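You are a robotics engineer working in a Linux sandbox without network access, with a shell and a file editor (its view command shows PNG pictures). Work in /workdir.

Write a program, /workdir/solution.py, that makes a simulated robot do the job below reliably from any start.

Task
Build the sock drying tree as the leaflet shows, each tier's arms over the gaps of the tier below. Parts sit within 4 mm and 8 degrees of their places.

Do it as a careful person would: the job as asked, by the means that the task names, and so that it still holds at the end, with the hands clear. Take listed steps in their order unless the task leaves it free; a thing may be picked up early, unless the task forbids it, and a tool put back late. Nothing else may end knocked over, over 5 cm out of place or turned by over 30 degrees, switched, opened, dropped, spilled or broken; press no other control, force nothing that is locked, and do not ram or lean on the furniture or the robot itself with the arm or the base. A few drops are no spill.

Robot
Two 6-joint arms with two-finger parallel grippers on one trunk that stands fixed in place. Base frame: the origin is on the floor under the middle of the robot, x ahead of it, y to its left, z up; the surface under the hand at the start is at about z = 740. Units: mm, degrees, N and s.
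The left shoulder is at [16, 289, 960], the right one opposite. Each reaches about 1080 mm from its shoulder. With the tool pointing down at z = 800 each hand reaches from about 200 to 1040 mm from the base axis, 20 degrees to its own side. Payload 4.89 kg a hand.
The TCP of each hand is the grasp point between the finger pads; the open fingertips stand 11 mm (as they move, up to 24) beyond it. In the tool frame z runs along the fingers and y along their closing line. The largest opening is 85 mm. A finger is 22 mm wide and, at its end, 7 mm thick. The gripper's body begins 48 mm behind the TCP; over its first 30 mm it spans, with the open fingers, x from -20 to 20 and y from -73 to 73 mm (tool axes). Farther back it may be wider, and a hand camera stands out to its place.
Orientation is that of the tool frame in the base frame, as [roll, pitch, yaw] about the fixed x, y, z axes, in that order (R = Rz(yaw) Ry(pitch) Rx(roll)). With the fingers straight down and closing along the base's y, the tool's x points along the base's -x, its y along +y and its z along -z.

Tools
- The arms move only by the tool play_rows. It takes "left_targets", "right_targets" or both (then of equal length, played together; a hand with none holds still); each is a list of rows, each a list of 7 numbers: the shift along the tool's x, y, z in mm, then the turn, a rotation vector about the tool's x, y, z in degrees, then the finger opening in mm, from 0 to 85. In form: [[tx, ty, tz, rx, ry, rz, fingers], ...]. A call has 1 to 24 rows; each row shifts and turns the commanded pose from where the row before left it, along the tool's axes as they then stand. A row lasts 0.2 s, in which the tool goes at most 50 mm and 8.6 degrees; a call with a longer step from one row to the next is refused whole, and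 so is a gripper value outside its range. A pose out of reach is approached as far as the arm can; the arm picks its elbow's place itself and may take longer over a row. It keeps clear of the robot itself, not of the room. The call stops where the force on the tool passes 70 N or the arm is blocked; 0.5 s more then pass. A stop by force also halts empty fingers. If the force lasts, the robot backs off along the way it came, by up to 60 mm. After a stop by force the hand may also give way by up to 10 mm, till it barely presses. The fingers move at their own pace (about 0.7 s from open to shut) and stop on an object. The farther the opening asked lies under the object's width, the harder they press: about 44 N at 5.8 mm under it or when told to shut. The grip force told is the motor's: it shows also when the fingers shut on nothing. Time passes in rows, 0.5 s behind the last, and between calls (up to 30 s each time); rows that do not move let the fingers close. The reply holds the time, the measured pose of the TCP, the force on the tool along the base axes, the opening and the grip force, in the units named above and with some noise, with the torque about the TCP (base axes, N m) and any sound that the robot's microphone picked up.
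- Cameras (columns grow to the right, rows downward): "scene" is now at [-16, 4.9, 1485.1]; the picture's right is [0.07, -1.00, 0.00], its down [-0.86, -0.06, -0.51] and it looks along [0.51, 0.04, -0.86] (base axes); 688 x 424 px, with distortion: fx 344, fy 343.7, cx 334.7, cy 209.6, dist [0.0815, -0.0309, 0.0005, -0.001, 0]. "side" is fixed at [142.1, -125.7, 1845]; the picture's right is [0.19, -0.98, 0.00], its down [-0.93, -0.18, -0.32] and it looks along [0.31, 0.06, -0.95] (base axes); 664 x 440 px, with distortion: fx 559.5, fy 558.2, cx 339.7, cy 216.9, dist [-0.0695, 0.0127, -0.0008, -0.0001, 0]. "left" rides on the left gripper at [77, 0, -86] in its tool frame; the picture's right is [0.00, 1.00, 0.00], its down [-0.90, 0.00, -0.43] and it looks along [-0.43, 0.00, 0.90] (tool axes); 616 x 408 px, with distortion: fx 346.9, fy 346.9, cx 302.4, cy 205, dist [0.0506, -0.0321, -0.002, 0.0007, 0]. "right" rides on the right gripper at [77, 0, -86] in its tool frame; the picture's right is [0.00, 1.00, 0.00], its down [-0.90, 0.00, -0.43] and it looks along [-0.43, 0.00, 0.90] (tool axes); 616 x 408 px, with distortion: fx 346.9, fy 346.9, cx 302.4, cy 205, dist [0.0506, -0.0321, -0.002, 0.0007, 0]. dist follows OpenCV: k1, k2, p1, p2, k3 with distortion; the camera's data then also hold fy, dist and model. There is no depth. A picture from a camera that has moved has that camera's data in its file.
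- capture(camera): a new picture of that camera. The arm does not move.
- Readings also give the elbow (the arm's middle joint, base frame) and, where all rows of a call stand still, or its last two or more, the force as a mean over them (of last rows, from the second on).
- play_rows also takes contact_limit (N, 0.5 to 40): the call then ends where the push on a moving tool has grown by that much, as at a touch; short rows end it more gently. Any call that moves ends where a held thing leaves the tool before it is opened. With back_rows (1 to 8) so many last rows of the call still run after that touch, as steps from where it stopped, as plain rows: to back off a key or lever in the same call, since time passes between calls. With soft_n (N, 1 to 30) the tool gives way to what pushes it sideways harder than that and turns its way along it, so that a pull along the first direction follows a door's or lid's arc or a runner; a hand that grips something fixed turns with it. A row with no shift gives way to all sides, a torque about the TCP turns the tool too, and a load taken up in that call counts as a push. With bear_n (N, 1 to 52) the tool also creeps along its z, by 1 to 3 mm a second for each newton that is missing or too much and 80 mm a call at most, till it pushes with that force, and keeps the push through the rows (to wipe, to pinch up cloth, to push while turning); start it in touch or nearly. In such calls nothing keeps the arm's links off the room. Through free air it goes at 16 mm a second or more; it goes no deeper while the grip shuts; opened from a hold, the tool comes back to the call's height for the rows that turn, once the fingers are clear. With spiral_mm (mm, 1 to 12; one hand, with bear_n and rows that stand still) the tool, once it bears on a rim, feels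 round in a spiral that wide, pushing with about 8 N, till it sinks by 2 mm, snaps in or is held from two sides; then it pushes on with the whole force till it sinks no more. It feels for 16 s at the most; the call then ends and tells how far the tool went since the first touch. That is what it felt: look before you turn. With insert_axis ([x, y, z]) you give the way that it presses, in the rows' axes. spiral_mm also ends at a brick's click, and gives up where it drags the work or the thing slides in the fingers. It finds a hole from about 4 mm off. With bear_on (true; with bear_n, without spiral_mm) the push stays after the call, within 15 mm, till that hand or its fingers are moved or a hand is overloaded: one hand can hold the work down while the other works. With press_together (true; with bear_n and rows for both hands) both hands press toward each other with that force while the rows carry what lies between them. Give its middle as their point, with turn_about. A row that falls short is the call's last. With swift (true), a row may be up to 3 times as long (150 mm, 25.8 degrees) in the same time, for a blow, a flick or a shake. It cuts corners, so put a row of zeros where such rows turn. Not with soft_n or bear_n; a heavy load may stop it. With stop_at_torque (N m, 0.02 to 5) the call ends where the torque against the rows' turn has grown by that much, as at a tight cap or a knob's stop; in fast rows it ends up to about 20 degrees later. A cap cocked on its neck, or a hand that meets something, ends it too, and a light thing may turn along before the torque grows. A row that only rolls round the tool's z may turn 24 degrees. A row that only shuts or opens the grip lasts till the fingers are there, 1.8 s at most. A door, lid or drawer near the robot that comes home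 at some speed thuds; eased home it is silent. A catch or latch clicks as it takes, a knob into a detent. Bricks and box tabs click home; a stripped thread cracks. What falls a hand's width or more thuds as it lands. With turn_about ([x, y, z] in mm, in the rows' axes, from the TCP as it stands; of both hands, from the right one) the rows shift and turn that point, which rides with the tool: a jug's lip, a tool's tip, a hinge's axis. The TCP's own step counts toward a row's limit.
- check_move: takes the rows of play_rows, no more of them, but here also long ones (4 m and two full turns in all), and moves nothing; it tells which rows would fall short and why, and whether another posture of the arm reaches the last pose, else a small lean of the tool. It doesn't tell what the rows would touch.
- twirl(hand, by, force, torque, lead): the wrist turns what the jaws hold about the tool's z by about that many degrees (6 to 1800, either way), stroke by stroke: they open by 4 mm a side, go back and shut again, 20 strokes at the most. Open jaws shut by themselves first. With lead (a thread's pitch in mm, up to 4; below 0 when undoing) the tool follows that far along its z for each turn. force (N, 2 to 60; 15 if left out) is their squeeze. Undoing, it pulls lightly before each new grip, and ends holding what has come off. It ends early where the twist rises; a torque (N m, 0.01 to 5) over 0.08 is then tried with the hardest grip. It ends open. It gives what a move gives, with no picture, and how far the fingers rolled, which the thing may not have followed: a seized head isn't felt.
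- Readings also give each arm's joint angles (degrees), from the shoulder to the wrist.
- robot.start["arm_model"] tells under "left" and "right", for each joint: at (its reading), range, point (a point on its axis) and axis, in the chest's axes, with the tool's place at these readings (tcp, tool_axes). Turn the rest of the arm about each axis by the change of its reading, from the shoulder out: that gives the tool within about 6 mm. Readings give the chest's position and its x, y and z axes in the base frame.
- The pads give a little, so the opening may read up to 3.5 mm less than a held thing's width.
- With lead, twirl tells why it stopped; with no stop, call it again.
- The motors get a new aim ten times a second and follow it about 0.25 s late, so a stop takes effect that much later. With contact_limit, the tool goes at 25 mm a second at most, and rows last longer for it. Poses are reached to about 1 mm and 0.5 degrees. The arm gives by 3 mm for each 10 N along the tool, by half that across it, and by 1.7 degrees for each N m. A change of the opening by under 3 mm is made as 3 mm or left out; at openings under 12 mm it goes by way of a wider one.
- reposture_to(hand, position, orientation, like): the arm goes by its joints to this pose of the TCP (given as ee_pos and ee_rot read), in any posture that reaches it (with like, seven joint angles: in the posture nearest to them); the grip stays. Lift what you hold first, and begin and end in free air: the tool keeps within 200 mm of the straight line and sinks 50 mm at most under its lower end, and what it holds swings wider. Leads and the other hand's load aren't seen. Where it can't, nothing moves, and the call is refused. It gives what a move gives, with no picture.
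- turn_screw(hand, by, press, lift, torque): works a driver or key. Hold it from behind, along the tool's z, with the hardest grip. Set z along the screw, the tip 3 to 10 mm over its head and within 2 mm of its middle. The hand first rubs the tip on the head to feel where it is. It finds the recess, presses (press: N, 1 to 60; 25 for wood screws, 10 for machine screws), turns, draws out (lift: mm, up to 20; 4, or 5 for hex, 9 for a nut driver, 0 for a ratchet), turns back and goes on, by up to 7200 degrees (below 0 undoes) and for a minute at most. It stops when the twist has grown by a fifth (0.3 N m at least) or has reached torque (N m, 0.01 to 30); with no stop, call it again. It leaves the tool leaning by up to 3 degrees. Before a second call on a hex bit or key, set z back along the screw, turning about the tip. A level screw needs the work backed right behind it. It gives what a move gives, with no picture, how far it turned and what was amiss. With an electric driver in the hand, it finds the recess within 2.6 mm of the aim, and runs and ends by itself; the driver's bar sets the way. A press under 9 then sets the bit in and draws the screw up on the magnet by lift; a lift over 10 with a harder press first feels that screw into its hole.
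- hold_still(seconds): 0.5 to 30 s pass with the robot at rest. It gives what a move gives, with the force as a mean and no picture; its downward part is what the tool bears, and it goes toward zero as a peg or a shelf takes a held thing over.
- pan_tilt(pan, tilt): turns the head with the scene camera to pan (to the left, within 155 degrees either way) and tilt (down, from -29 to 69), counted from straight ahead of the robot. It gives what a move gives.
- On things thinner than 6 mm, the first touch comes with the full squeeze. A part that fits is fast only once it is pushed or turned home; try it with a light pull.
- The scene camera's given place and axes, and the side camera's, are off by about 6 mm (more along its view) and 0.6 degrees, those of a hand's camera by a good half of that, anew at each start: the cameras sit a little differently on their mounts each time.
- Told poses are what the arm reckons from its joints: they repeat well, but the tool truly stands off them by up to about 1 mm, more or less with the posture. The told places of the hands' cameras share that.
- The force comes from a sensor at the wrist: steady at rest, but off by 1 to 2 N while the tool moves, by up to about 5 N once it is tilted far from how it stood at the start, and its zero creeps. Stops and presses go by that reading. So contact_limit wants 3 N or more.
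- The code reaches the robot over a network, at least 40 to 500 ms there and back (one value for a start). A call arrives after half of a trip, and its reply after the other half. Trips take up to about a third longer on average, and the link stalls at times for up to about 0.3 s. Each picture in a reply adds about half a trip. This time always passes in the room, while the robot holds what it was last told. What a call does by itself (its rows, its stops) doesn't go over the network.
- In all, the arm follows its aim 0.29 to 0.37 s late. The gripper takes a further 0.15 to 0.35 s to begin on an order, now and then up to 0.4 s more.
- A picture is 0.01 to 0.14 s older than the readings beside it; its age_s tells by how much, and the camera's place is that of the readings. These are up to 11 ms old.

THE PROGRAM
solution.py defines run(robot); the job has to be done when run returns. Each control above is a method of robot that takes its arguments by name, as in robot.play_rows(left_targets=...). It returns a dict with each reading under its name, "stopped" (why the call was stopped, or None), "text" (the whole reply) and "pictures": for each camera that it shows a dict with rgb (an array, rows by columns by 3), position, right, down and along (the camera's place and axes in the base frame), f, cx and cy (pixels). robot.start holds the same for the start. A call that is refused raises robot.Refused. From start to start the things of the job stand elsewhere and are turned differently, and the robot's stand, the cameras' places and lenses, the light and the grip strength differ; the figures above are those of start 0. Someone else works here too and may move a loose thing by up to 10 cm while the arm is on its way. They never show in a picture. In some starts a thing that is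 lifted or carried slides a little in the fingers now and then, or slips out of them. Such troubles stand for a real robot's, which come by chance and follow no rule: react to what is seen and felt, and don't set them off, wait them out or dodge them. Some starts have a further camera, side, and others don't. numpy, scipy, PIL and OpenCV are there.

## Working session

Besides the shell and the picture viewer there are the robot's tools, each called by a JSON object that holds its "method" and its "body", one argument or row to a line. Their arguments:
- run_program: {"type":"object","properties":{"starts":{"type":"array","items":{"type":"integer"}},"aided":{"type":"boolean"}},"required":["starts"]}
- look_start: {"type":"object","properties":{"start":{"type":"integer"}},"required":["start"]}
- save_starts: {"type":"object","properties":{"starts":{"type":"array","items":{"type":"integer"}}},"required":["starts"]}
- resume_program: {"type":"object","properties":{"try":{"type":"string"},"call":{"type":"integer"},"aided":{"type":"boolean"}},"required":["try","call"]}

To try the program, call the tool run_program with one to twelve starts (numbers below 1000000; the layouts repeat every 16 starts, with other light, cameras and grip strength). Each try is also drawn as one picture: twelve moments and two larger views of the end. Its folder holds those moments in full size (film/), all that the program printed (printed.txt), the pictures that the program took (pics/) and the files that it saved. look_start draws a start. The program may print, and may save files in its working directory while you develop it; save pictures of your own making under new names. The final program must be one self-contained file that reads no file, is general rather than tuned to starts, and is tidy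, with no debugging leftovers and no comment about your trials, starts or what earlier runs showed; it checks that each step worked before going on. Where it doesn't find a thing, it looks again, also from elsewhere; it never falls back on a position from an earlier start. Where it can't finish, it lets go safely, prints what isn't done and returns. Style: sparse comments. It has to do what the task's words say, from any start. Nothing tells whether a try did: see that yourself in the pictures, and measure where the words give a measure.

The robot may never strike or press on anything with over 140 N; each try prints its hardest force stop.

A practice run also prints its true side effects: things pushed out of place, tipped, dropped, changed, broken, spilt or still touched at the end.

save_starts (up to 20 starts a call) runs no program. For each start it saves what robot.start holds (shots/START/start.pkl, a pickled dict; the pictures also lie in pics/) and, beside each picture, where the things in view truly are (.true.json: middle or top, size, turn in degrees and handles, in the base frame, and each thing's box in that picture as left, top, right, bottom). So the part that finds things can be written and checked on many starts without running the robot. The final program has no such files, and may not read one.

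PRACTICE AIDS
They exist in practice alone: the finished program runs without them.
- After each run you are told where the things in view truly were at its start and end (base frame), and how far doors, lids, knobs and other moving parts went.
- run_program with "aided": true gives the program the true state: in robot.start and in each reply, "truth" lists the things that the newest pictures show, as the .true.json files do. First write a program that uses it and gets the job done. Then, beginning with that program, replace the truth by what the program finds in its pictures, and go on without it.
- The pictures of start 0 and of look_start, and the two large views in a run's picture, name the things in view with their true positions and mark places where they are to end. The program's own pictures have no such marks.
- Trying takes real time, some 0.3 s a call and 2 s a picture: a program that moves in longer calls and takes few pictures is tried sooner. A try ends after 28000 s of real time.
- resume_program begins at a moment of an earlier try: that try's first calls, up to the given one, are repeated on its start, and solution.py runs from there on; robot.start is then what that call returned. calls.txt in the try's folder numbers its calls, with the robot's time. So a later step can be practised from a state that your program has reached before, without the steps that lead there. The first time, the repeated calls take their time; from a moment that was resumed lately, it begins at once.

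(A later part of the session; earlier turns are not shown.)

```bash
cd /workdir/dev; cat a_vision.py
```

```text
"""Builds the sock drying tree: foot, three stems with three arms each, finial.

Parts are located by fitting edge models to pictures of the hand cameras. Poses are 4x4 matrices
in the base frame; units are mm, degrees and N.
"""
import cv2
import numpy as np
from scipy.spatial.transform import Rotation

X, Y, Z = np.eye(3)
RANDOM = np.random.default_rng(0)


# ---------------------------------------------------------------- geometry

def unit(v):
    v = np.asarray(v, float)
    return v / (np.linalg.norm(v, axis=-1, keepdims=True) + 1e-12)


def pose(p=(0, 0, 0), R=np.eye(3)):
    T = np.eye(4)
    T[:3, :3], T[:3, 3] = R, p
    return T


def rotation(vector):
    return Rotation.from_rotvec(vector, degrees=True).as_matrix()


def rotvec(R):
    return Rotation.from_matrix(R).as_rotvec(degrees=True)


def turn(axis, angle):
    return pose(R=rotation(np.asarray(axis, float) * angle))


def frame(p, z, x):
    z = unit(z)
    y = unit(np.cross(z, x))
    return pose(p, np.c_[np.cross(y, z), y, z])


def inverse(T):
    return pose(-T[:3, :3].T @ T[:3, 3], T[:3, :3].T)


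def apply(T, points):
    return np.asarray(points) @ T[:3, :3].T + T[:3, 3]


def heading(angle):
    return np.array([np.cos(np.radians(angle)), np.sin(np.radians(angle)), 0.0])


def bearing(v):
    return np.degrees(np.arctan2(v[1], v[0]))


def wrap(angle, period=360.0):
    return (angle + period / 2) % period - period / 2


def angle_between(a, b):
    return np.degrees(np.arccos(np.clip(unit(a) @ unit(b), -1, 1)))


def distance(A, B):
    return np.linalg.norm(A[:3, 3] - B[:3, 3])


def nudged(T, step, about):
    """T after a shift and turn (6 numbers) given in the frame `about`."""
    return about @ pose(step[:3], rotation(step[3:])) @ inverse(about) @ T


# ---------------------------------------------------------------- shapes

class Shape:
    """A part made of turned bodies: its solid, and edge samples with the normals of both faces."""

    def __init__(self, name, tint):
        self.name, self.tint = name, tint
        self.bodies = []
        self.edges = np.zeros((0, 4, 3))
        self.crease = np.zeros(0, bool)
        self.solid = np.zeros(0, bool)

    def turned(self, profile, at=np.eye(4), sides=48, creases=(), hole=False, gap=2.0):
        """Adds the (radius, height) profile revolved about the z axis of `at`."""
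        profile = np.array(profile, float)
        run = np.diff(profile, axis=0)
        normal = unit(np.c_[run[:, 1], -run[:, 0]])
        pitch = 360 / sides
        stretch = 1 / np.cos(np.radians(pitch / 2))
        rows = []
        for j, (r, h) in enumerate(profile[:-1]):
            def face(i, angle):
                return normal[i, 0] * heading(angle) + normal[i, 1] * Z

            if j and r and run[j - 1, 0] * run[j, 1] > run[j - 1, 1] * run[j, 0]:
                count = max(12, int(2 * np.pi * r / gap))
                for angle in (np.arange(count) + 0.5) * 360 / count:
                    flat = angle - wrap(angle, pitch) if sides < 12 else angle
                    point = r / np.cos(np.radians(angle - flat)) * heading(angle) + h * Z
                    rows.append(([point, heading(flat + 90), face(j - 1, flat), face(j, flat)], j in creases))
            count = int(np.linalg.norm(run[j]) / gap) if run[j, 1] and not hole else 0
            for angle in np.arange(sides) * pitch:
                out = stretch * heading(angle + pitch / 2)
                for s in (np.arange(count) + 0.5) / max(count, 1):
                    point = (r + s * run[j, 0]) * out + (h + s * run[j, 1]) * Z
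                    along = unit(run[j, 0] * out + run[j, 1] * Z)
                    rows.append(([point, along, face(j, angle), face(j, angle + pitch)], False))
        edges = np.array([row[0] for row in rows]) @ at[:3, :3].T
        edges[:, 0] += at[:3, 3]
        self.edges = np.concatenate([self.edges, edges])
        self.crease = np.r_[self.crease, [row[1] for row in rows]]
        self.solid = np.r_[self.solid, [not hole] * len(rows)]
        if not hole:
            wall = profile[profile[:, 0] > 0]
            self.bodies.append((inverse(at), np.maximum.accumulate(wall[:, 1]), wall[:, 0]))
        return self

    def contains(self, points, margin=0.0):
        inside = np.zeros(points.shape[:-1], bool)
        for local, heights, radii in self.bodies:
            q = apply(local, points)
            r = np.hypot(q[..., 0], q[..., 1]) - margin
            near = (r < radii.max()) & (q[..., 2] > heights[0] - margin) & (q[..., 2] < heights[-1] + margin)
            inside[near] |= r[near] < np.interp(q[..., 2][near], heights, radii)
        return inside


class Boxes:
    def __init__(self, boxes):
        self.boxes = np.array(boxes, float)

    def contains(self, points, margin=0.0):
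        inside = np.zeros(points.shape[:-1], bool)
        for low, high in self.boxes:
            inside |= ((points > low - margin) & (points < high + margin)).all(-1)
        return inside

    def surface(self, gap=4.0):
        points = []
        for low, high in self.boxes:
            axes = [np.linspace(a, b, int((b - a) / gap) + 2) for a, b in zip(low, high)]
            grid = np.stack(np.meshgrid(*axes), -1).reshape(-1, 3)
            points.append(grid[((grid == low) | (grid == high)).any(1)])
        return np.concatenate(points)


def fingertip(opening):
    """How far the fingertips stand beyond the TCP."""
    return np.interp(opening, [0, 15, 30, 45, 60, 75, 85], [24.4, 24.3, 23.5, 21.8, 19, 14.8, 11])


def gripper(opening):
    half, tip = opening / 2, fingertip(opening)
    boxes = [[(-20, -45, -80), (20, 45, -46)], [(-38, -38, -190), (38, 38, -76)],
             [(-60, -20, -108), (-36, 20, -66)], [(36, -16, -116), (100, 16, -88)]]
    for low, high in [[(-8, half, tip - 3), (8, half + 7, tip)],
                      [(-11, half, tip - 38), (11, half + 7, tip - 3)],
                      [(-8, half + 7, tip - 45), (8, half + 12, tip - 6)],
                      [(-15, half + 3, tip - 58), (15, half + 30, tip - 38)],
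                      [(-19, 0, -70), (19, min(half + 50, 73), tip - 58)]]:
        boxes += [[low, high], [(low[0], -high[1], low[2]), (high[0], -low[1], high[2])]]
    return Boxes(boxes)


# A part's origin is the point that meets the mouth of its socket; z points out of the socket.
# The foot's origin is the mouth of its hub. x is normal to a flat of the hexagon.
HUB_HEIGHT = 36.0
STEM_PITCH = 60.0
TUBES = [turn(Z, 120 * k) @ pose((36, 0, 31)) @ turn(Y, 45) for k in range(3)]
HEX_MOUTH = [(12, 0), (9.15, 0), (7.55, -1.6), (7.55, -6)]

FOOT = (Shape('foot', 'white')
        .turned([(20, -16), (20, 0), (0, 0)], creases=(1,), gap=3.0)
        .turned([(87, -36), (92, -18), (0, -18)], gap=4.0)
        .turned(HEX_MOUTH, sides=6, creases=(2,), hole=True, gap=1.0))

STEM = (Shape('stem', 'green')
        .turned([(0, 0), (14, 0), (14, STEM_PITCH), (0, STEM_PITCH)], creases=(2,))
        .turned([(0, -18), (6.3, -18), (7.2, -17), (7.2, 0), (0, 0)], sides=6)
        .turned(HEX_MOUTH, pose(STEM_PITCH * Z), sides=6, creases=(2,), hole=True, gap=1.5))
for tube in TUBES:
    STEM.turned([(9.5, -32), (9.5, 0), (0, 0)], tube, creases=(1,))
    STEM.turned([(9, 0), (7.7, 0), (6.25, -1.4), (6.25, -6)], tube, creases=(2,), hole=True)

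ARM = Shape('arm', 'wood').turned([(0, -24), (5.2, -24), (6, -23.2), (6, 94), (9, 97.5), (9, 103),
                                   (6, 106.5), (0, 108)])
FINIAL = Shape('finial', 'wood').turned([(0, -12), (6.4, -12), (7.2, -11), (7.2, 0), (14, 0), (14, 4), (9, 8),
                                         (13.5, 14), (15, 18), (15, 22), (12.8, 26.5), (9, 29), (0, 32)])
CUP = Shape('cup', 'wood').turned([(18, -12), (18, 0), (0, 0)])


# ---------------------------------------------------------------- pictures

def ramp(value, low, high):
    return np.clip((value - low) / (high - low), 0, 1)


def sample(image, uv):
    flat = uv.reshape(-1, 2).astype(np.float32)
    padded = np.concatenate([flat, np.zeros((-len(flat) % 512, 2), np.float32)]).reshape(-1, 512, 2)
    values = cv2.remap(image, padded, None, cv2.INTER_LINEAR, borderMode=cv2.BORDER_REPLICATE)
    return values.reshape((-1,) + image.shape[2:])[:len(flat)].reshape(uv.shape[:-1] + image.shape[2:])


class View:
    """One picture with its camera's pose and the things that may stand in front of the parts."""

    def __init__(self, picture, mount=np.eye(4), balance=(1, 1, 1), screens=()):
        self.told = frame(picture['position'], picture['along'], picture['right'])
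        self.pose = self.told @ mount
        self.focal = np.array([picture['f'], picture.get('fy', picture['f'])])
        self.centre = np.array([picture['cx'], picture['cy']])
        self.dist = np.array(picture.get('dist', np.zeros(5)), float)
        self.screens = list(screens)
        self.rgb = cv2.GaussianBlur(picture['rgb'].astype(np.float32), (0, 0), 0.7) * np.float32(balance)
        self.size = np.array(self.rgb.shape[1::-1])
        self.level = np.log(self.rgb + 25)
        r, g, b = cv2.split(cv2.GaussianBlur(self.rgb, (0, 0), 0.8) + 4)
        self.tints = {
            'green': ramp((g - r) / g, 0.10, 0.22) * ramp((g - b) / g, 0.0, 0.08),
            'wood': ramp((r - b) / r, 0.14, 0.28) * ramp((r - g) / r, -0.02, 0.04) * ramp(r, 25, 50),
            'white': ramp(b / r, 0.72, 0.85) * ramp(b, 70, 110)}

    @property
    def eye(self):
        return self.pose[:3, 3]

    def pixels(self, points):
        q = (points - self.eye) @ self.pose[:3, :3]
        x, y = (np.clip(q[..., i] / np.maximum(q[..., 2], 1), -1.7, 1.7) for i in (0, 1))
        k1, k2, p1, p2, k3 = self.dist
        r2 = np.minimum(x * x + y * y, 2.5)
        k = 1 + r2 * (k1 + r2 * (k2 + r2 * k3))
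        return self.centre + self.focal * np.stack([x * k + 2 * p1 * x * y + p2 * (r2 + 2 * x * x),
                                                    y * k + p1 * (r2 + 2 * y * y) + 2 * p2 * x * y], -1)

    def shows(self, uv, border=4):
        return ((uv > border) & (uv < self.size - 1 - border)).all(-1)

    def outline(self, shape, T, others=()):
        """Visible edge points, their outward normals in the picture, and which are silhouettes."""
        edges = shape.edges
        to_eye = apply(inverse(T), self.eye) - edges[:, 0]
        a, b = ((edges[:, i] * to_eye).sum(1) > 0 for i in (2, 3))
        keep = (a != b) | (a & b & shape.crease)
        edges, rim = edges[keep] @ T[:3, :3].T, ((a != b) & shape.solid)[keep]
        points = edges[:, 0] + T[:3, 3]
        uv = self.pixels(points)
        rays = points[:, None] + unit(self.eye - points)[:, None] * np.geomspace(3, 260, 70)[:, None]
        rays = np.where(((rays - self.eye) @ self.pose[:3, 2] > 30)[..., None], rays, rays[:, :1])
        seen = self.shows(uv) & ~shape.contains(apply(inverse(T), rays), -0.4).any(1)
        for other, at in [*others, *self.screens]:
            margin = 1.0 if isinstance(other, Boxes) else -0.2
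            seen[seen] = ~other.contains(apply(inverse(at), rays[seen]), margin).any(1)
        along = self.pixels(points + edges[:, 1]) - uv
        length = np.linalg.norm(along, axis=1)
        normals = unit(along)[:, ::-1] * (1, -1)
        normals *= np.sign(((self.pixels(points + edges[:, 2] + edges[:, 3]) - uv) * normals).sum(1) + 1e-9)[:, None]
        seen &= length > 0.3 * self.focal[0] / np.linalg.norm(points - self.eye, axis=1)
        return points[seen], normals[seen], rim[seen]

    def nearest_edges(self, uv, normals, reach):
        """Offset to the strongest edge along each normal, and a 0..1 measure of its strength."""
        steps = np.arange(-reach - 0.5, reach + 0.51, 0.5)
        line = uv[:, None] + steps[:, None] * normals[:, None]
        side = (normals[:, ::-1] * (1, -1))[:, None]
        colour = sum(sample(self.rgb, line + k * side) for k in (-1, 0, 1)) / 3
        slope = np.linalg.norm(colour[:, 2:] - colour[:, :-2], axis=2)
        steps = steps[1:-1]
        peaks = (slope[:, 1:-1] >= slope[:, :-2]) & (slope[:, 1:-1] > slope[:, 2:])
        best = (slope[:, 1:-1] * peaks / (1 + (steps[1:-1] / reach * 1.5) ** 2)).argmax(1) + 1
        rows = np.arange(len(uv))
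        before, top, after = (slope[rows, best + k] for k in (-1, 0, 1))
        offset = steps[best] + 0.25 * np.clip((after - before) / (2 * top - before - after + 1e-6), -1, 1)
        relative = top / (colour[rows, best + 1].mean(1) + 40)
        return offset, peaks.any(1) * relative ** 2 / (relative ** 2 + 0.06 ** 2)

    def likeness(self, tint, uv, normals, rim, width):
        """How much each pixel looks like an edge of a part of that tint, from 0 to 1."""
        inner, outer = uv - width * normals, uv + width * normals
        contrast = np.linalg.norm(sample(self.level, inner) - sample(self.level, outer), axis=-1)
        a, b = sample(self.tints[tint], inner), sample(self.tints[tint], outer)
        return np.where(rim, a * (1 - 0.3 * b), np.maximum(a, b)) * contrast / (contrast + 0.15) * self.shows(uv)


class Guess:
    """A part's supposed pose, and how far it may shift and turn along the axes of `about`."""

    def __init__(self, shape, T, spread, about=None):
        self.shape, self.pose, self.spread = shape, T, np.array(spread, float)
        self.about = pose(T[:3, 3]) if about is None else about
        self.prior = T
        self.fit = 0.0
        self.support = 0

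    def drift(self):
        D = inverse(self.about) @ self.pose @ inverse(self.prior) @ self.about
        return np.r_[D[:3, 3], rotvec(D[:3, :3])]

    def pivot(self):
        return pose(apply(self.pose @ inverse(self.prior), self.about[:3, 3]), self.about[:3, :3])


def in_front(guess, guesses, standing):
    return [(g.shape, g.pose) for g in guesses if g is not guess] + list(standing)


def search(views, guess, others=(), count=1500):
    """Moves the guess to the pose within its spread that matches the pictures best."""
    steps, spread = np.zeros((1, 6)), guess.spread.copy()
    about, start = guess.pivot(), guess.pose
    for width in (3.0, 2.2, 1.6, 1.1, 0.8):
        lead = nudged(start, steps[0], about)
        trials = steps[RANDOM.integers(len(steps), size=count)] + RANDOM.normal(size=(count, 6)) * spread
        trials[:len(steps)] = steps
        turns = rotation(trials[:, 3:]) @ rotation(steps[0, 3:]).T
        score, total = np.zeros(count), 1e-6
        for view in views:
            points, normals, rim = view.outline(guess.shape, lead, others)
            if len(points) < 5:
                continue
            some = np.unique(np.linspace(0, len(points) - 1, 130).astype(int))
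            local = apply(inverse(about), points[some]) - steps[0, :3]
            moved = apply(about, local @ turns.transpose(0, 2, 1) + trials[:, None, :3])
            pixels = max(1.3, width * view.focal[0] / np.linalg.norm(points.mean(0) - view.eye))
            score += len(points) * view.likeness(guess.shape.tint, view.pixels(moved), normals[some], rim[some],
                                                 pixels).mean(1)
            total += len(points)
        score = score / total - 0.003 * ((trials / guess.spread) ** 2).sum(1)
        steps = trials[np.argsort(-score)[:25]]
        spread *= 0.45
    guess.pose = nudged(start, steps[0], about)
    return guess


def twist_rows(gradient, points, about):
    R = about[:3, :3]
    return np.c_[gradient @ R, np.radians(np.cross(points - about[:3, 3], gradient)) @ R]


def refine(views, guesses, standing=(), slack=(0.6, 0.1), mount_slack=None, reaches=(4, 3, 2, 1.5, 1.5)):
    """Fits all guesses to all views at once. Each camera may be off by `slack` (mm, degrees), and
    all of them together by `mount_slack`, whose share is returned."""
    spreads = [g.spread for g in guesses] + [np.repeat(slack, 3)] * len(views)
    spreads = np.concatenate(spreads + [np.repeat(mount_slack or (1e-3, 1e-3), 3)])
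    offsets = np.zeros((len(views) + 1, 6))
    origins = [view.pose for view in views]
    for reach in reaches:
        blocks, misses, weights, owners = [np.zeros((0, len(spreads)))], [[]], [[]], [[]]
        for i, guess in enumerate(guesses):
            for j, view in enumerate(views, len(guesses)):
                points, normals, _ = view.outline(guess.shape, guess.pose, in_front(guess, guesses, standing))
                if len(points) < 5:
                    continue
                uv = view.pixels(points)
                miss, strength = view.nearest_edges(uv, normals, reach)
                gradient = np.stack([((view.pixels(points + 0.1 * e) - uv) * normals).sum(1) / 0.1
                                     for e in np.eye(3)], 1)
                block = np.zeros((len(points), len(spreads)))
                block[:, 6 * i:6 * i + 6] = twist_rows(gradient, points, guess.pivot())
                block[:, 6 * j:6 * j + 6] = block[:, -6:] = -twist_rows(gradient, points, view.pose)
                blocks.append(block)
                misses.append(miss)
                weights.append(strength)
                owners.append([i] * len(points))
        J, miss, strength, owner = (np.concatenate(a) for a in (blocks, misses, weights, owners))
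        state = np.r_[np.concatenate([g.drift() for g in guesses]), offsets.ravel()]
        step = np.zeros(len(spreads))
        for scale in reach * np.array([0.6, 0.45, 0.35, 0.3]):
            w = strength / (1 + ((miss - J @ step) / scale) ** 2) ** 2 / 0.6 ** 2
            step = np.linalg.solve(J.T @ (J * w[:, None]) + np.diag(spreads ** -2.0),
                                   J.T @ (w * miss) - state / spreads ** 2)
        agrees = (abs(miss - J @ step) < 0.8) * strength
        step = step.reshape(-1, 6)
        for i, guess in enumerate(guesses):
            guess.pose = nudged(guess.pose, step[i], guess.pivot())
            guess.support = int((owner == i).sum())
            guess.fit = agrees[owner == i].sum() / max(guess.support, 20)
        offsets += step[len(guesses):]
        for view, origin, offset in zip(views, origins, offsets[:-1] + offsets[-1]):
            view.pose = origin @ pose(offset[:3], rotation(offset[3:]))
    for view, origin in zip(views, origins):
        view.fitted, view.pose = view.pose, origin
    return pose(offsets[-1, :3], rotation(offsets[-1, 3:]))
```

```bash
cd /workdir/dev; cat b_find.py c_motion.py
```

```text
# ---------------------------------------------------------------- spotting parts

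class Plan:
    """A picture redrawn as the level plane at height z, seen from above."""

    def __init__(self, view, z, cell, box=((150, -750), (950, 750))):
        self.z, self.cell, self.low = z, cell, np.array(box[0], float)
        xs, ys = (np.arange(a, b, cell) for a, b in zip(*box))
        points = np.stack([*np.meshgrid(xs, ys, indexing='ij'), np.full((len(xs), len(ys)), z)], -1)
        self.uv = view.pixels(points).astype(np.float32)
        self.seen = view.shows(self.uv) & ((points - view.eye) @ view.pose[:3, 2] > 0)

    def of(self, image):
        return cv2.remap(image, self.uv, None, cv2.INTER_LINEAR) * self.seen

    def ring(self, image, inner, outer, sector=None):
        n = int(outer / self.cell) + 1
        x, y = np.mgrid[-n:n + 1, -n:n + 1] * self.cell
        kernel = (np.hypot(x, y) >= inner) & (np.hypot(x, y) <= outer)
        if sector is not None:
            kernel &= abs(wrap(np.degrees(np.arctan2(y, x)) - sector)) < 23
        return cv2.filter2D(image, -1, np.float32(kernel / kernel.sum()), borderType=cv2.BORDER_CONSTANT)

    def peaks(self, score, least, apart, most=12):
        score, found = score.copy(), []
        while len(found) < most and score.max() > least:
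            i, j = np.unravel_index(score.argmax(), score.shape)
            found.append((np.r_[self.low + self.cell * np.array([i, j]), self.z], (i, j)))
            cv2.circle(score, (int(j), int(i)), int(apart / self.cell), 0, -1)
        return found


def spot_foot(view, table):
    """Pale discs of the foot's size, best first."""
    plan = Plan(view, table + 18, 3.0)
    blue = plan.of(view.level[..., 2] * 2 - view.level[..., 0])
    steps = [plan.ring(blue, 80, 89, a) - plan.ring(blue, 96, 106, a) for a in range(0, 360, 45)]
    score = np.clip(steps, -0.3, 0.3).mean(0) / 0.3 * plan.ring(plan.of(view.tints['white']), 30, 85)
    return [pose((*p[:2], table + HUB_HEIGHT)) for p, _ in plan.peaks(score, 0.3, 100, 3)]


def spot_green(view, z):
    plan = Plan(view, z, 2.5)
    green = plan.of(view.tints['green'])
    return [p for p, _ in plan.peaks(plan.ring(green, 0, 30) - plan.ring(green, 55, 70), 0.25, 55)]


def spot_knobs(view, z):
    """Small wooden things that stand out from their ground, best first."""
    plan = Plan(view, z, 2.0)
    wood = plan.of(view.tints['wood'])
    around = [plan.ring(wood + ~plan.seen, 28, 36, a) for a in range(0, 360, 45)]
    return [p for p, _ in plan.peaks(plan.ring(wood, 0, 13) - np.sort(around, 0)[-3:].mean(0), 0.45, 35)]


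def spot_bars(view, z, box=((150, -750), (950, 750)), least=0.35):
    """Wooden bars of an arm's size, as middle and direction, best first."""
    plan = Plan(view, z, 2.0, box)
    yellow = plan.of(cv2.GaussianBlur(view.rgb[..., 0] - view.rgb[..., 2], (0, 0), 0.6))
    yellow = cv2.GaussianBlur(yellow, (0, 0), 0.7)
    wood = plan.of(view.tints['wood']) * cv2.erode(np.uint8(plan.seen), np.ones((11, 11)))
    best, angles = np.zeros_like(yellow), np.zeros_like(yellow)
    for angle in range(0, 180, 2):
        along, across = heading(angle)[1::-1], heading(angle + 90)[1::-1]
        flanks = [cv2.warpAffine(yellow, np.c_[np.eye(2), side * across * 10 / plan.cell], yellow.shape[::-1])
                  for side in (-1, 1)]
        ridge = wood * np.clip((yellow - np.maximum(*flanks)) / (0.4 * np.maximum(yellow, 10)), -0.3, 1)
        kernel = np.zeros((67, 67), np.float32)
        np.add.at(kernel, tuple(np.rint(33 + np.outer(along[::-1], np.linspace(-33, 33, 200))).astype(int)), 1 / 200)
        score = cv2.filter2D(np.float32(ridge), -1, kernel, borderType=cv2.BORDER_CONSTANT)
        angles[score > best] = angle
        best = np.maximum(best, score)
    bars = []
    while len(bars) < 12:
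        top = plan.peaks(best, least, 0, 1)
        if not top:
            break
        middle, (i, j) = top[0]
        bars.append((middle, heading(angles[i, j])))
        ends = [np.array([j, i]) + side * heading(angles[i, j])[1::-1] * 100 / plan.cell for side in (-1, 1)]
        cv2.line(best, *(tuple(map(int, end)) for end in ends), 0, 11)
    return bars


# ---------------------------------------------------------------- hands

class Trouble(Exception):
    """A step did not work; the part is looked for and tried again."""


def blend(A, B, s):
    return pose(A[:3, 3] + s * (B[:3, 3] - A[:3, 3]), A[:3, :3] @ rotation(s * rotvec(A[:3, :3].T @ B[:3, :3])))


def twist(A, B):
    return np.linalg.norm(rotvec(A[:3, :3].T @ B[:3, :3]))


def line(A, B, step=35.0, swing=7.5):
    count = int(max(distance(A, B) / step, twist(A, B) / swing)) + 1
    return [blend(A, B, (k + 1) / count) for k in range(count)]


def raised(T, height):
    return pose(height * Z) @ T


class Hand:
    def __init__(self, robot, name):
        self.robot, self.name = robot, name
        self.side = 1 if name == 'left' else -1
        model = robot.start['arm_model'][name]
        self.used = [i for i, axis in enumerate(model['axis']) if any(axis)]
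        chest = pose(robot.start['chest position'], np.array(robot.start['chest axes']).T)
        self.home = np.array(model['at'])[self.used]
        self.limits = np.array(model['range'])[self.used]
        self.hinges = apply(chest, model['point'])[self.used]
        self.axes = unit(np.array(model['axis'])[self.used] @ chest[:3, :3].T)
        self.home_tool = chest @ frame(model['tcp'], model['tool_axes'][2], model['tool_axes'][0])
        self.read(robot.start)
        self.aim, self.opening = self.pose, min(self.width, 85.0)
        self.lens = inverse(self.pose) @ View(robot.start['pictures'][name]).told
        self.mount, self.balance = np.eye(4), (1, 1, 1)
        self.load = None

    def read(self, reply):
        def value(key):
            return np.array(reply[f'{self.name}_{key}'], float)

        self.pose = pose(value('ee_pos'), Rotation.from_euler('xyz', value('ee_rot'), degrees=True).as_matrix())
        self.joints = value('joint angles')[self.used]
        self.width = float(value('grip_width'))
        self.force = value('mean force' if f'{self.name}_mean force' in reply else 'contact_force')

    def forward(self, joints):
        """Tool pose, joint points and joint axes at these joint angles."""
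        T, points, axes = np.eye(4), [], []
        for hinge, axis, R in zip(self.hinges, self.axes, rotation(self.axes * (joints - self.home)[:, None])):
            points.append(apply(T, hinge))
            axes.append(T[:3, :3] @ axis)
            T = T @ pose(hinge - R @ hinge, R)
        return T @ self.home_tool, np.array(points), np.array(axes)

    def solve(self, T):
        """Joint angles that reach T in the starting posture, or None."""
        joints = self.home.copy()
        for _ in range(40):
            now, points, axes = self.forward(joints)
            pointing = now[:3, 2]
            miss = np.r_[(T[:3, 3] - now[:3, 3]) / 300, T[:3, 2] - pointing]
            if abs(miss).max() < 1e-3:
                break
            J = np.c_[np.cross(axes, now[:3, 3] - points) / 300, np.cross(axes, pointing)][:5].T
            step = np.degrees(np.linalg.solve(J.T @ J + 1e-4 * np.eye(5), J.T @ miss))
            joints[:5] += step / max(1, abs(step).max() / 20)
        else:
            return None
        joints[5] = wrap(joints[5] + rotvec(T[:3, :3] @ now[:3, :3].T) @ axes[5])
        fits = (joints > self.limits[:, 0] + 4).all() and (joints < self.limits[:, 1] - 3).all()
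        return joints if fits and 15 < joints[4] < 165 else None

    def swing(self, A, B):
        """A straight way from A to B on which the wrist turns the way round that its joints allow."""
        first, last = self.solve(A), self.solve(B)
        first = self.joints if first is None else first
        knots = [A] + [pose(A[:3, 3] + s * (B[:3, 3] - A[:3, 3]), self.forward(first + s * (last - first))[0][:3, :3])
                       for s in (0.25, 0.5, 0.75) if twist(A, B) > 30 or abs(last - first).max() > 90] + [B]
        return [T for a, b in zip(knots, knots[1:]) for T in line(a, b)]

    def rows(self, path):
        steps = [inverse(a) @ b for a, b in zip([self.aim] + path, path)]
        return [[*map(float, D[:3, 3]), *map(float, rotvec(D[:3, :3])), float(self.opening)] for D in steps]

    def can_follow(self, path):
        knots = [path[i] for i in np.unique(np.linspace(0, len(path) - 1, 24).round().astype(int))]
        try:
            return 'short' not in self.robot.check_move(**{f'{self.name}_targets': self.rows(knots)})['text']
        except self.robot.Refused:
            return False

    def play(self, path, **options):
        """Follows the poses; returns why it stopped early, or None."""
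        while path:
            count = int(np.ceil(len(path) / np.ceil(len(path) / 24)))
            part, path = path[:count], path[count:]
            reply = self.robot.play_rows(**{f'{self.name}_targets': self.rows(part)}, **options)
            self.read(reply)
            self.aim = self.pose if reply['stopped'] else part[-1]
            if reply['stopped']:
                return reply['stopped']
        return None

    def follow(self, path):
        """Moves through free air and checks the arrival and the load."""
        goal = path[-1]
        for _ in range(3):
            stopped = self.play(path + [goal])
            if self.load and self.width < self.load.width - 4:
                raise Trouble(f'the {self.load.shape.name} slipped out')
            if stopped:
                raise Trouble(f'the {self.name} hand was stopped: {stopped}')
            if distance(self.pose, goal) < 1.5 and twist(self.pose, goal) < 0.9:
                return
            self.aim = self.pose
            if distance(self.pose, goal) > 25:
                break
            path = line(self.pose, goal, 10)
        if distance(self.pose, goal) > 4:
            raise Trouble(f'the {self.name} hand fell short')

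    def move(self, goal, step=35.0):
        self.follow(line(self.aim, goal, step))

    def grip(self, opening):
        self.opening = opening
        self.play([self.aim] * 3)

    def solids(self):
        held = [(self.load.shape, self.pose @ self.load.grip)] if self.load else []
        return [(gripper(self.width), self.pose)] + held


class Load:
    def __init__(self, shape, grip, width):
        self.shape, self.grip, self.width = shape, grip, width
```

```bash
cd /workdir/dev; cat d_task.py; cat dbg.py
```

```text
# ---------------------------------------------------------------- the job

DEPTH = {STEM: 18.0, ARM: 24.0, FINIAL: 12.0}
THICKNESS = {STEM: 28.0, ARM: 12.0, FINIAL: 30.0}
OPENING = {STEM: 42.0, ARM: 21.0, FINIAL: 44.0}
HOLD_AT = {STEM: 48.0, ARM: 42.0, FINIAL: 20.0}
STORED_AT = {STEM: 23.0, ARM: 22.0, FINIAL: 17.0}
GOOD_FIT = 0.5
STAND_OFF = 16.0


def natural(side):
    return 180.0 - 25 * side


class Job:
    def __init__(self, robot):
        self.robot = robot
        self.left, self.right = Hand(robot, 'left'), Hand(robot, 'right')
        self.table = 740.0
        self.scene_shift = np.zeros(3)
        self.tree = []
        self.loose = {STEM: [], ARM: [], FINIAL: []}

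    def other(self, hand):
        return self.right if hand is self.left else self.left

    # ------------------------------------------------------------ moving about

    def obstacles(self, hand):
        return self.tree + [(shape, T) for shape, poses in self.loose.items() for T in poses] + self.other(hand).solids()

    def blocked(self, hand, path, margin, obstacles=None):
        body = gripper(hand.opening).surface(max(3.0, min(margin, 10.0)))
        if hand.load:
            body = np.r_[body, apply(hand.load.grip, hand.load.shape.edges[::20, 0])]
        for T in path:
            points = apply(T, body)
            if points[:, 2].min() < self.table + margin:
                return True
            for shape, at in self.obstacles(hand) if obstacles is None else obstacles:
                near = points[np.linalg.norm(points - at[:3, 3], axis=1) < (230 if isinstance(shape, Boxes) else 135)]
                if len(near) and shape.contains(apply(inverse(at), near), margin).any():
                    return True
        return False

    def route(self, hand, goal, then=()):
        """A clear way up, across and down to the goal, from where the hand can go on to `then`."""
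        if any(hand.solve(T) is None for T in (goal, *then)):
            return None
        start = hand.aim
        low = max(start[2, 3], goal[2, 3])
        for height in (None, *(low + np.arange(0, 260, 35))):
            A, B = (start, goal) if height is None else (raised(T, height - T[2, 3]) for T in (start, goal))
            if hand.solve(B) is None:
                continue
            across = hand.swing(A, B)
            if self.blocked(hand, across, 22.0):
                continue
            path = line(start, A, 25) + across + line(B, goal, 20)
            if self.blocked(hand, line(B, goal, 15), 2.0):
                return None
            return path if hand.can_follow(path + list(then)) else None
        return None

    def travel(self, hand, goals):
        """Goes to the first of the goals that can be reached."""
        for goal in goals:
            path = self.route(hand, goal)
            if path:
                hand.follow(path)
                return
        raise Trouble(f'the {hand.name} hand has no clear way')

    def park(self, hand):
        spots = [frame((x, y * hand.side, self.table + 290), -Z, -X) for x, y in ((450, 370), (480, 430), (480, 300))]
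        if distance(hand.pose, spots[0]) > 5:
            self.travel(hand, spots)

    def viewpoint(self, hand, target, azimuth, elevation, reach):
        back = np.cos(np.radians(elevation)) * heading(azimuth) + np.sin(np.radians(elevation)) * Z
        return frame(target + reach * back, -back, heading(azimuth - 90)) @ inverse(hand.lens)

    def overlook(self, hand, target, reach, azimuth=180.0):
        hand.opening = 85.0
        self.travel(hand, [self.viewpoint(hand, target, azimuth - hand.side * aside, elevation, reach + farther)
                           for farther in (0, 80, 160) for aside in (0, 60, -60) for elevation in (72, 89)])
        return self.look(hand)

    # ------------------------------------------------------------ seeing

    def look(self, hand):
        screens = [(gripper(h.width), h.pose) for h in (self.left, self.right)]
        return View(self.robot.capture(camera=hand.name)['pictures'][hand.name], hand.mount, hand.balance, screens)

    def look_round(self):
        view = View(self.robot.capture(camera='scene')['pictures']['scene'])
        view.pose = pose(self.scene_shift) @ view.pose
        return view

    def fit_foot(self, view):
        for T in spot_foot(view, self.table)[:2]:
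            guess = search([view], Guess(FOOT, T, (4, 4, 2, 0.2, 0.2, 1)))
            trials = [Guess(FOOT, guess.pose @ turn(Z, a), (3, 3, 3, 0.2, 0.2, 10)) for a in (0, 20, 40)]
            for trial in trials:
                refine([view], [trial])
            best = max(trials, key=lambda g: g.fit)
            if best.fit > GOOD_FIT:
                return best.pose
        return None

    def find_foot(self, hand):
        scene = self.look_round()
        spots = [T[:3, 3] for T in spot_foot(scene, self.table)]
        spots = [p for p in spots if 200 < p[0] < 800 and abs(p[1]) < 400]
        for spot in spots + [np.array([x, y, self.table]) for y in (0, 150, -150) for x in (420, 560)]:
            foot = self.fit_foot(self.overlook(hand, spot, 270))
            if foot is not None:
                if spots and np.linalg.norm(foot[:3, 3] - spots[0]) < 35:
                    self.scene_shift[:2] += foot[:2, 3] - spots[0][:2]
                return foot
        raise Trouble('the foot is not to be seen')

    def calibrate(self, hand, foot):
        """Finds how the hand's camera sits, and where the foot is, from several views of the foot."""
        views = []
        hand.opening = 85.0
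        for azimuth, elevation, reach in ((180, 75, 270), (235, 62, 185), (150, 65, 175), (70, 62, 185), (110, 35, 230)):
            self.travel(hand, [self.viewpoint(hand, foot[:3, 3], hand.side * azimuth, elevation + up, reach + up)
                               for up in (0, 12, 24)])
            view = self.look(hand)
            seen = self.fit_foot(view)
            if seen is None or distance(seen, foot) > 14:
                raise Trouble('the foot is not where it was')
            foot = seen if not views else foot
            views.append(view)
        guess = Guess(FOOT, foot, (8, 8, 4, 0.05, 0.05, 4))
        hand.mount = hand.mount @ refine(views, [guess], slack=(0.5, 0.06), mount_slack=(3.5, 0.4),
                                         reaches=(14, 10, 7, 4, 3, 2, 1.5, 1.5))
        if guess.fit < GOOD_FIT:
            raise Trouble('the views of the foot disagree')
        dish = apply(guess.pose, [55 * heading(a) - 28 * Z for a in range(0, 360, 10)])
        white = np.median(sample(views[0].rgb, views[0].pixels(dish)), 0)
        hand.balance = hand.balance * white.mean() / white
        return guess.pose

    def prepare(self):
        for hand in (self.right, self.left):
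            self.park(hand)
        for hand in (self.right, self.left):
            foot = self.calibrate(hand, self.find_foot(hand) if not self.tree else self.tree[0][1])
            self.tree = [(FOOT, foot)]
            self.park(hand)
        self.table = foot[2, 3] - HUB_HEIGHT

    def seeds(self, view, shape):
        """Groups of rough poses, one group for each likely part in the view."""
        z = self.table + STORED_AT[shape]
        if shape is STEM:
            return [[pose((*p[:2], z)) @ turn(Z, a) for a in range(0, 120, 30)] for p in spot_green(view, z + 32)]
        if shape is FINIAL:
            return [[pose((*p[:2], z))] for p in spot_knobs(view, z + 12)]
        box = None if view.eye[2] > self.table + 600 else (view.eye[:2] - 330, view.eye[:2] + 330)
        bars = spot_bars(view, z, box) if box else spot_bars(view, z)
        return [[frame(p - 42 * s * d, s * d, Z) for s in (1, -1)] for p, d in bars]

    def stored_guess(self, shape, T, play):
        spread = (play, play, 0.8, 0.5, 0.5, 2.5 * play if shape is STEM else 0.4 * play)
        return Guess(shape, T, spread, pose(apply(T, HOLD_AT[shape] * Z)))

    def fit_stored(self, view, shape, T, play):
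        guess = self.stored_guess(shape, T, play)
        search([view], guess, [(CUP, T)] if shape is not ARM else (), 600)
        refine([view], [guess], [(CUP, guess.pose)] if shape is not ARM else ())
        return guess

    def find(self, hand, shape):
        """Renews the list of loose parts of this shape."""
        foot = self.tree[0][1][:3, 3]
        spots = [group[0][:3, 3] for group in self.seeds(self.look_round(), shape)]
        spots = [p for p in spots if 130 < np.linalg.norm((p - foot)[:2]) < 520 and (p - foot)[1] * hand.side > 0]
        if shape is not FINIAL and spots:
            spots.insert(0, np.median(spots, 0))
        for spot in spots:
            view = self.overlook(hand, spot, 330 if shape is not FINIAL else 240)
            found = [max((self.fit_stored(view, shape, T, 5) for T in group), key=lambda g: g.fit)
                     for group in self.seeds(view, shape)]
            found = [g for g in found if g.fit > GOOD_FIT + 0.1 and np.linalg.norm((g.pose[:3, 3] - foot)[:2]) > 100]
            if found:
                self.loose[shape] = sorted((g.pose for g in found), key=lambda T: T[0, 3])
                return
        raise Trouble(f'no {shape.name} is to be seen')

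    # ------------------------------------------------------------ picking up

    def grasps(self, hand, shape, T):
        """Tool poses that hold the part, best first."""
        if shape is ARM:
            axis = unit(T[:3, 2] * (1, 1, 0))
            for lean in (45, 35, 25):
                pointing = -np.sin(np.radians(lean)) * axis - np.cos(np.radians(lean)) * Z
                yield frame(apply(T, HOLD_AT[ARM] * Z) - 15 * pointing, pointing, -axis)
            return
        height = 62.0 if shape is STEM else 28.0
        yaws = bearing(T[:3, 0]) + np.arange(0, 360, 60) if shape is STEM else np.arange(0, 360, 30)
        for yaw in sorted(yaws, key=lambda a: abs(wrap(a - 180))):
            yield frame(apply(T, height * Z), -Z, heading(yaw))

    def pick(self, hand, shape):
        if not self.loose[shape]:
            self.find(hand, shape)
        part = self.loose[shape][0]
        hand.opening = OPENING[shape]
        for grasp in self.grasps(hand, shape, part):
            path = self.route(hand, raised(grasp, 60), [grasp])
            if path:
                break
        else:
            raise Trouble(f'the {shape.name} is out of reach')
        hand.follow(path)
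        seen = self.fit_stored(self.look(hand), shape, part, 3)
        if seen.fit < GOOD_FIT:
            self.loose[shape] = []
            raise Trouble(f'the {shape.name} is not where it was')
        grasp = min(self.grasps(hand, shape, seen.pose), key=lambda T: twist(T, grasp))
        hand.follow(line(hand.aim, raised(grasp, 50), 15) + line(raised(grasp, 50), raised(grasp, 26), 12))
        self.loose[shape].pop(0)
        if hand.play(line(hand.aim, grasp, 3) + [grasp], contact_limit=8):
            hand.move(raised(grasp, 60), 15)
            self.loose[shape] = []
            raise Trouble(f'the fingers met something beside the {shape.name}')
        hand.grip(0.0)
        if abs(hand.width - THICKNESS[shape]) > 3.5:
            hand.grip(OPENING[shape])
            hand.move(raised(grasp, 60), 15)
            self.loose[shape] = []
            raise Trouble(f'the fingers missed the {shape.name}')
        hand.load = Load(shape, inverse(hand.pose) @ seen.pose, hand.width)
        hand.follow(line(hand.aim, raised(grasp, 24), 6) + line(raised(grasp, 24), raised(grasp, 70), 20))

    # ------------------------------------------------------------ fitting

    def seat(self, step):
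        """The tree's topmost stem (or the foot), and the poses that the step's part may take on it."""
        shape, tube = step
        index = max(i for i, (s, _) in enumerate(self.tree) if s in (FOOT, STEM))
        base, T = self.tree[index]
        if shape is ARM:
            return index, [T @ TUBES[tube] @ turn(Z, a) for a in range(0, 360, 5)]
        top = T if base is FOOT else T @ pose(STEM_PITCH * Z)
        turns = range(0, 360, 60) if base is FOOT else range(60, 360, 120) if shape is STEM else range(0, 360, 10)
        return index, [top @ turn(Z, a) for a in turns]

    def watch(self, hand, step):
        """Puts the hand's camera where it sees the socket from the side, past the tree's arms."""
        socket = self.seat(step)[1][0]
        centre = np.r_[self.tree[0][1][:2, 3], socket[2, 3] + 10]
        arms = [bearing(T[:3, 2]) for shape, T in self.tree[-4:] if shape is ARM]

        def merit(azimuth):
            aside = abs(wrap(azimuth - bearing(socket[:3, 2]), 180)) if step[0] is ARM else 90
            gap = min([abs(wrap(azimuth - a)) for a in arms] + [25])
            return min(aside, 50) + gap - 0.15 * abs(azimuth - 105 * hand.side)

        hand.opening = 85.0
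        azimuths = sorted(hand.side * np.arange(75, 146, 10), key=merit, reverse=True)
        self.travel(hand, [self.viewpoint(hand, centre, azimuth, elevation, 305)
                           for elevation in (22, 32) for azimuth in azimuths])

    def held_guess(self, hand, play):
        load = hand.load
        grip_point = apply(hand.pose @ load.grip, HOLD_AT[load.shape] * Z)
        spread = (play, 0.6, play, 0.8, 1.5 * play, play if load.shape is STEM else 0.8)
        return Guess(load.shape, hand.pose @ load.grip, spread, pose(grip_point, hand.pose[:3, :3]))

    def measure(self, hand, step):
        """Finds the held part and its socket in the pictures of both hands."""
        index, _ = self.seat(step)
        views = [self.look(hand), self.look(self.other(hand))]
        shape, T = self.tree[index]
        standing = self.tree[:index] + self.tree[index + 1:]
        trials = []
        for searching in (False, True):
            base = Guess(shape, T, (1, 1, 0.7, 0.4, 0.4, 1.5))
            held = self.held_guess(hand, 5)
            if searching:
                search(views, held, self.tree)
            refine(views, [base, held], standing)
            trials.append((held, base))
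        held, base = max(trials, key=lambda pair: pair[0].fit)
        if base.fit < GOOD_FIT - 0.1:
            raise Trouble('the tree is not where it was')
        if held.fit < GOOD_FIT - 0.1:
            raise Trouble(f'the held {held.shape.name} is not to be seen')
        self.tree[index] = (shape, base.pose)
        hand.load.grip = inverse(hand.pose) @ held.pose

    def insertion(self, hand, step, out):
        """Tool poses that hold the part `out` mm before its place, nearest to the present one first."""
        tools = [T @ pose(out * Z) @ inverse(hand.load.grip) for T in self.seat(step)[1]]
        return sorted(tools, key=lambda T: twist(T, hand.pose))

    def carry(self, hand, step):
        out = DEPTH[step[0]] + STAND_OFF
        tools = self.insertion(hand, step, out)
        tools.sort(key=lambda T: round(angle_between(T[:3, 2], -Z) / 3))
        for tool in tools:
            joints = hand.solve(tool)
            if joints is None or abs(joints[5]) > 160:
                continue
            seated = pose(-out * (tool @ hand.load.grip)[:3, 2]) @ tool
            path = self.route(hand, tool, [seated])
            if path:
                hand.follow(path)
                return
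        raise Trouble('the socket is out of reach')

    def shortfall(self, hand, step):
        place = self.seat(step)[1][0]
        return apply(inverse(place), (hand.pose @ hand.load.grip)[:3, 3])[2]

    def insert(self, hand, step):
        depth = DEPTH[step[0]]
        for _ in range(6):
            self.measure(hand, step)
            ready = self.insertion(hand, step, depth + STAND_OFF)[0]
            if distance(ready, hand.pose) > 4 or twist(ready, hand.pose) > 4:
                hand.move(ready, 10)
                continue
            near, home = (self.insertion(hand, step, out)[0] for out in (depth + 4, -0.7))
            offset = hand.aim @ inverse(hand.pose)
            hand.play(line(hand.aim, near, 4) + line(near, home, 1.6) + [home] * 2, contact_limit=6)
            if self.shortfall(hand, step) < 1.5:
                return
            hand.aim = hand.pose
            back = pose((ready[:3, 3] - home[:3, 3]) * (1 - self.shortfall(hand, step) / (depth + STAND_OFF)))
            hand.move(back @ hand.pose, 5)
        raise Trouble(f'the {step[0].name} does not go in')

    def release(self, hand):
        shape, part = hand.load.shape, hand.pose @ hand.load.grip
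        hand.load = None
        hand.grip(THICKNESS[shape] + 16)
        hand.aim = hand.pose
        hand.follow(line(hand.aim, raised(hand.aim, 30), 10) + line(raised(hand.aim, 30), raised(hand.aim, 75), 20))
        return part

    def confirm(self, hand, step, left_at):
        index, places = self.seat(step)
        place = min(places, key=lambda T: twist(T, left_at))
        views = [self.look(hand), self.look(self.other(hand))]
        base = Guess(*self.tree[index], (1, 1, 0.7, 0.4, 0.4, 1.5))
        part = Guess(step[0], place, (0.5, 0.5, 4, 1.5, 1.5, 2), place)
        refine(views, [base, part], self.tree[:index] + self.tree[index + 1:])
        self.tree[index] = (base.shape, base.pose)
        error = inverse(min(self.seat(step)[1], key=lambda T: twist(T, part.pose))) @ part.pose
        if part.fit < GOOD_FIT - 0.1 or np.linalg.norm(error[:3, 3]) > 2.5 or angle_between(error[:3, 2], Z) > 5:
            raise Trouble(f'the {step[0].name} does not sit in its place')
        self.tree.append((step[0], part.pose))

    def add(self, step):
        hand = self.right if step[0] is ARM else self.left
        self.watch(self.other(hand), step)
        self.pick(hand, step[0])
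        self.carry(hand, step)
        self.insert(hand, step)
        self.confirm(hand, step, self.release(hand))


def run(robot):
    job = Job(robot)
    job.prepare()
    steps = [(STEM, None), (ARM, 0), (ARM, 1), (ARM, 2)] * 3 + [(FINIAL, None)]
    last = None
    for step in steps:
        hand = job.right if step[0] is ARM else job.left
        if last is not None and hand is not last:
            job.park(last)
        last = hand
        for attempt in range(3):
            try:
                job.add(step)
                break
            except Trouble as trouble:
                print('TROUBLE', trouble)
                if hand.load or attempt == 2:
                    for h in (job.left, job.right):
                        job.look(h)
                    job.look_round()
                    return
    job.park(job.left)
    job.park(job.right)


# ================================================================ DEV ONLY
import pickle as _pk, time as _tm
np.set_printoptions(precision=2, suppress=True, linewidth=200)
_LOG = []
_STATE = {'t': 0, 'calls': 0}
_refine, _run = refine, run


def refine(views, guesses, standing=(), **kw):
    import sys
    before = [g.pose for g in guesses]
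    out = _refine(views, guesses, standing, **kw)
    who = sys._getframe(1).f_code.co_name
    _LOG.append(dict(who=who, t=_STATE['t'], kw=kw, standing=[(s.name, T) for s, T in standing],
                     views=[dict(told=v.told, pose=v.pose, fitted=v.fitted, screens=[(b.boxes, T) for b, T in v.screens], balance=v.bal) for v in views],
                     guesses=[dict(name=g.shape.name, pose=g.pose, before=b, prior=g.prior, about=g.about, spread=g.spread, fit=g.fit, support=g.support) for g, b in zip(guesses, before)]))
    print('   fit#%d %s' % (len(_LOG) - 1, who), ' | '.join('%s %.2f/%d %s d%s' % (g.shape.name, g.fit, g.support, g.pose[:3, 3].round(1).tolist(), g.drift().round(1).tolist()) for g in guesses),
          ('mount %s %s' % (out[:3, 3], rotvec(out[:3, :3]))) if 'mount_slack' in kw else '')
    return out


_vinit = View.__init__
def _view_init(self, picture, mount=np.eye(4), balance=(1, 1, 1), screens=()):
    _vinit(self, picture, mount, balance, screens); self.bal = balance
View.__init__ = _view_init


def _trace(cls, name):
    f = getattr(cls, name)
    def g(self, *a, **k):
        def s(x):
            if isinstance(x, tuple): return '/'.join(s(y) for y in x)
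            return getattr(x, 'name', None) or (str(x) if isinstance(x, (int, float, str)) else '.')
        print('>', name, *[s(x) for x in a], 't=%.0f call=%d cpu=%.0f' % (_STATE['t'], _STATE['calls'], _tm.process_time()))
        try:
            return f(self, *a, **k)
        except Trouble as e:
            print('  !!', name, e); raise
    setattr(cls, name, g)


for _n in _TRACED.split():
    if hasattr(Job, _n): _trace(Job, _n)
_play = Hand.play
def _hplay(self, path, **o):
    goal = path[-1]
    r = _play(self, path, **o)
    print('   play', self.name[0], len(path), o or '', self.pose[:3, 3], 'e', (self.pose[:3, 3] - goal[:3, 3]).round(1), '%.1f' % twist(self.pose, goal), 'F', self.force.round(1), 'w', self.width, r or '')
    return r
Hand.play = _hplay


class _Robot:
    def __init__(self, r): self._r = r; self.start = r.start; self.Refused = r.Refused
    def __getattr__(self, n):
        f = getattr(self._r, n)
        def g(**k):
            _STATE['calls'] += 1
            r = f(**k)
            _STATE['t'] = r.get('time_s', _STATE['t'])
            if n == 'check_move' and 'short' in r['text']: print('   check:', r['text'][:230])
            extra = [l for l in r['text'].split('\n') if n != 'check_move' and n != 'capture' and not l.startswith(('left_', 'right_', 'chest', 'head', 'time', 'left joints', 'right joints'))]
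            if extra: print('   extra:', extra)
            return r
        return g


def run(robot):
    try:
        _run(_Robot(robot))
    finally:
        _pk.dump(_LOG, open('fits.pkl', 'wb'))
        print('END t=%.0f calls=%d cpu=%.0f' % (_STATE['t'], _STATE['calls'], _tm.process_time()))
```

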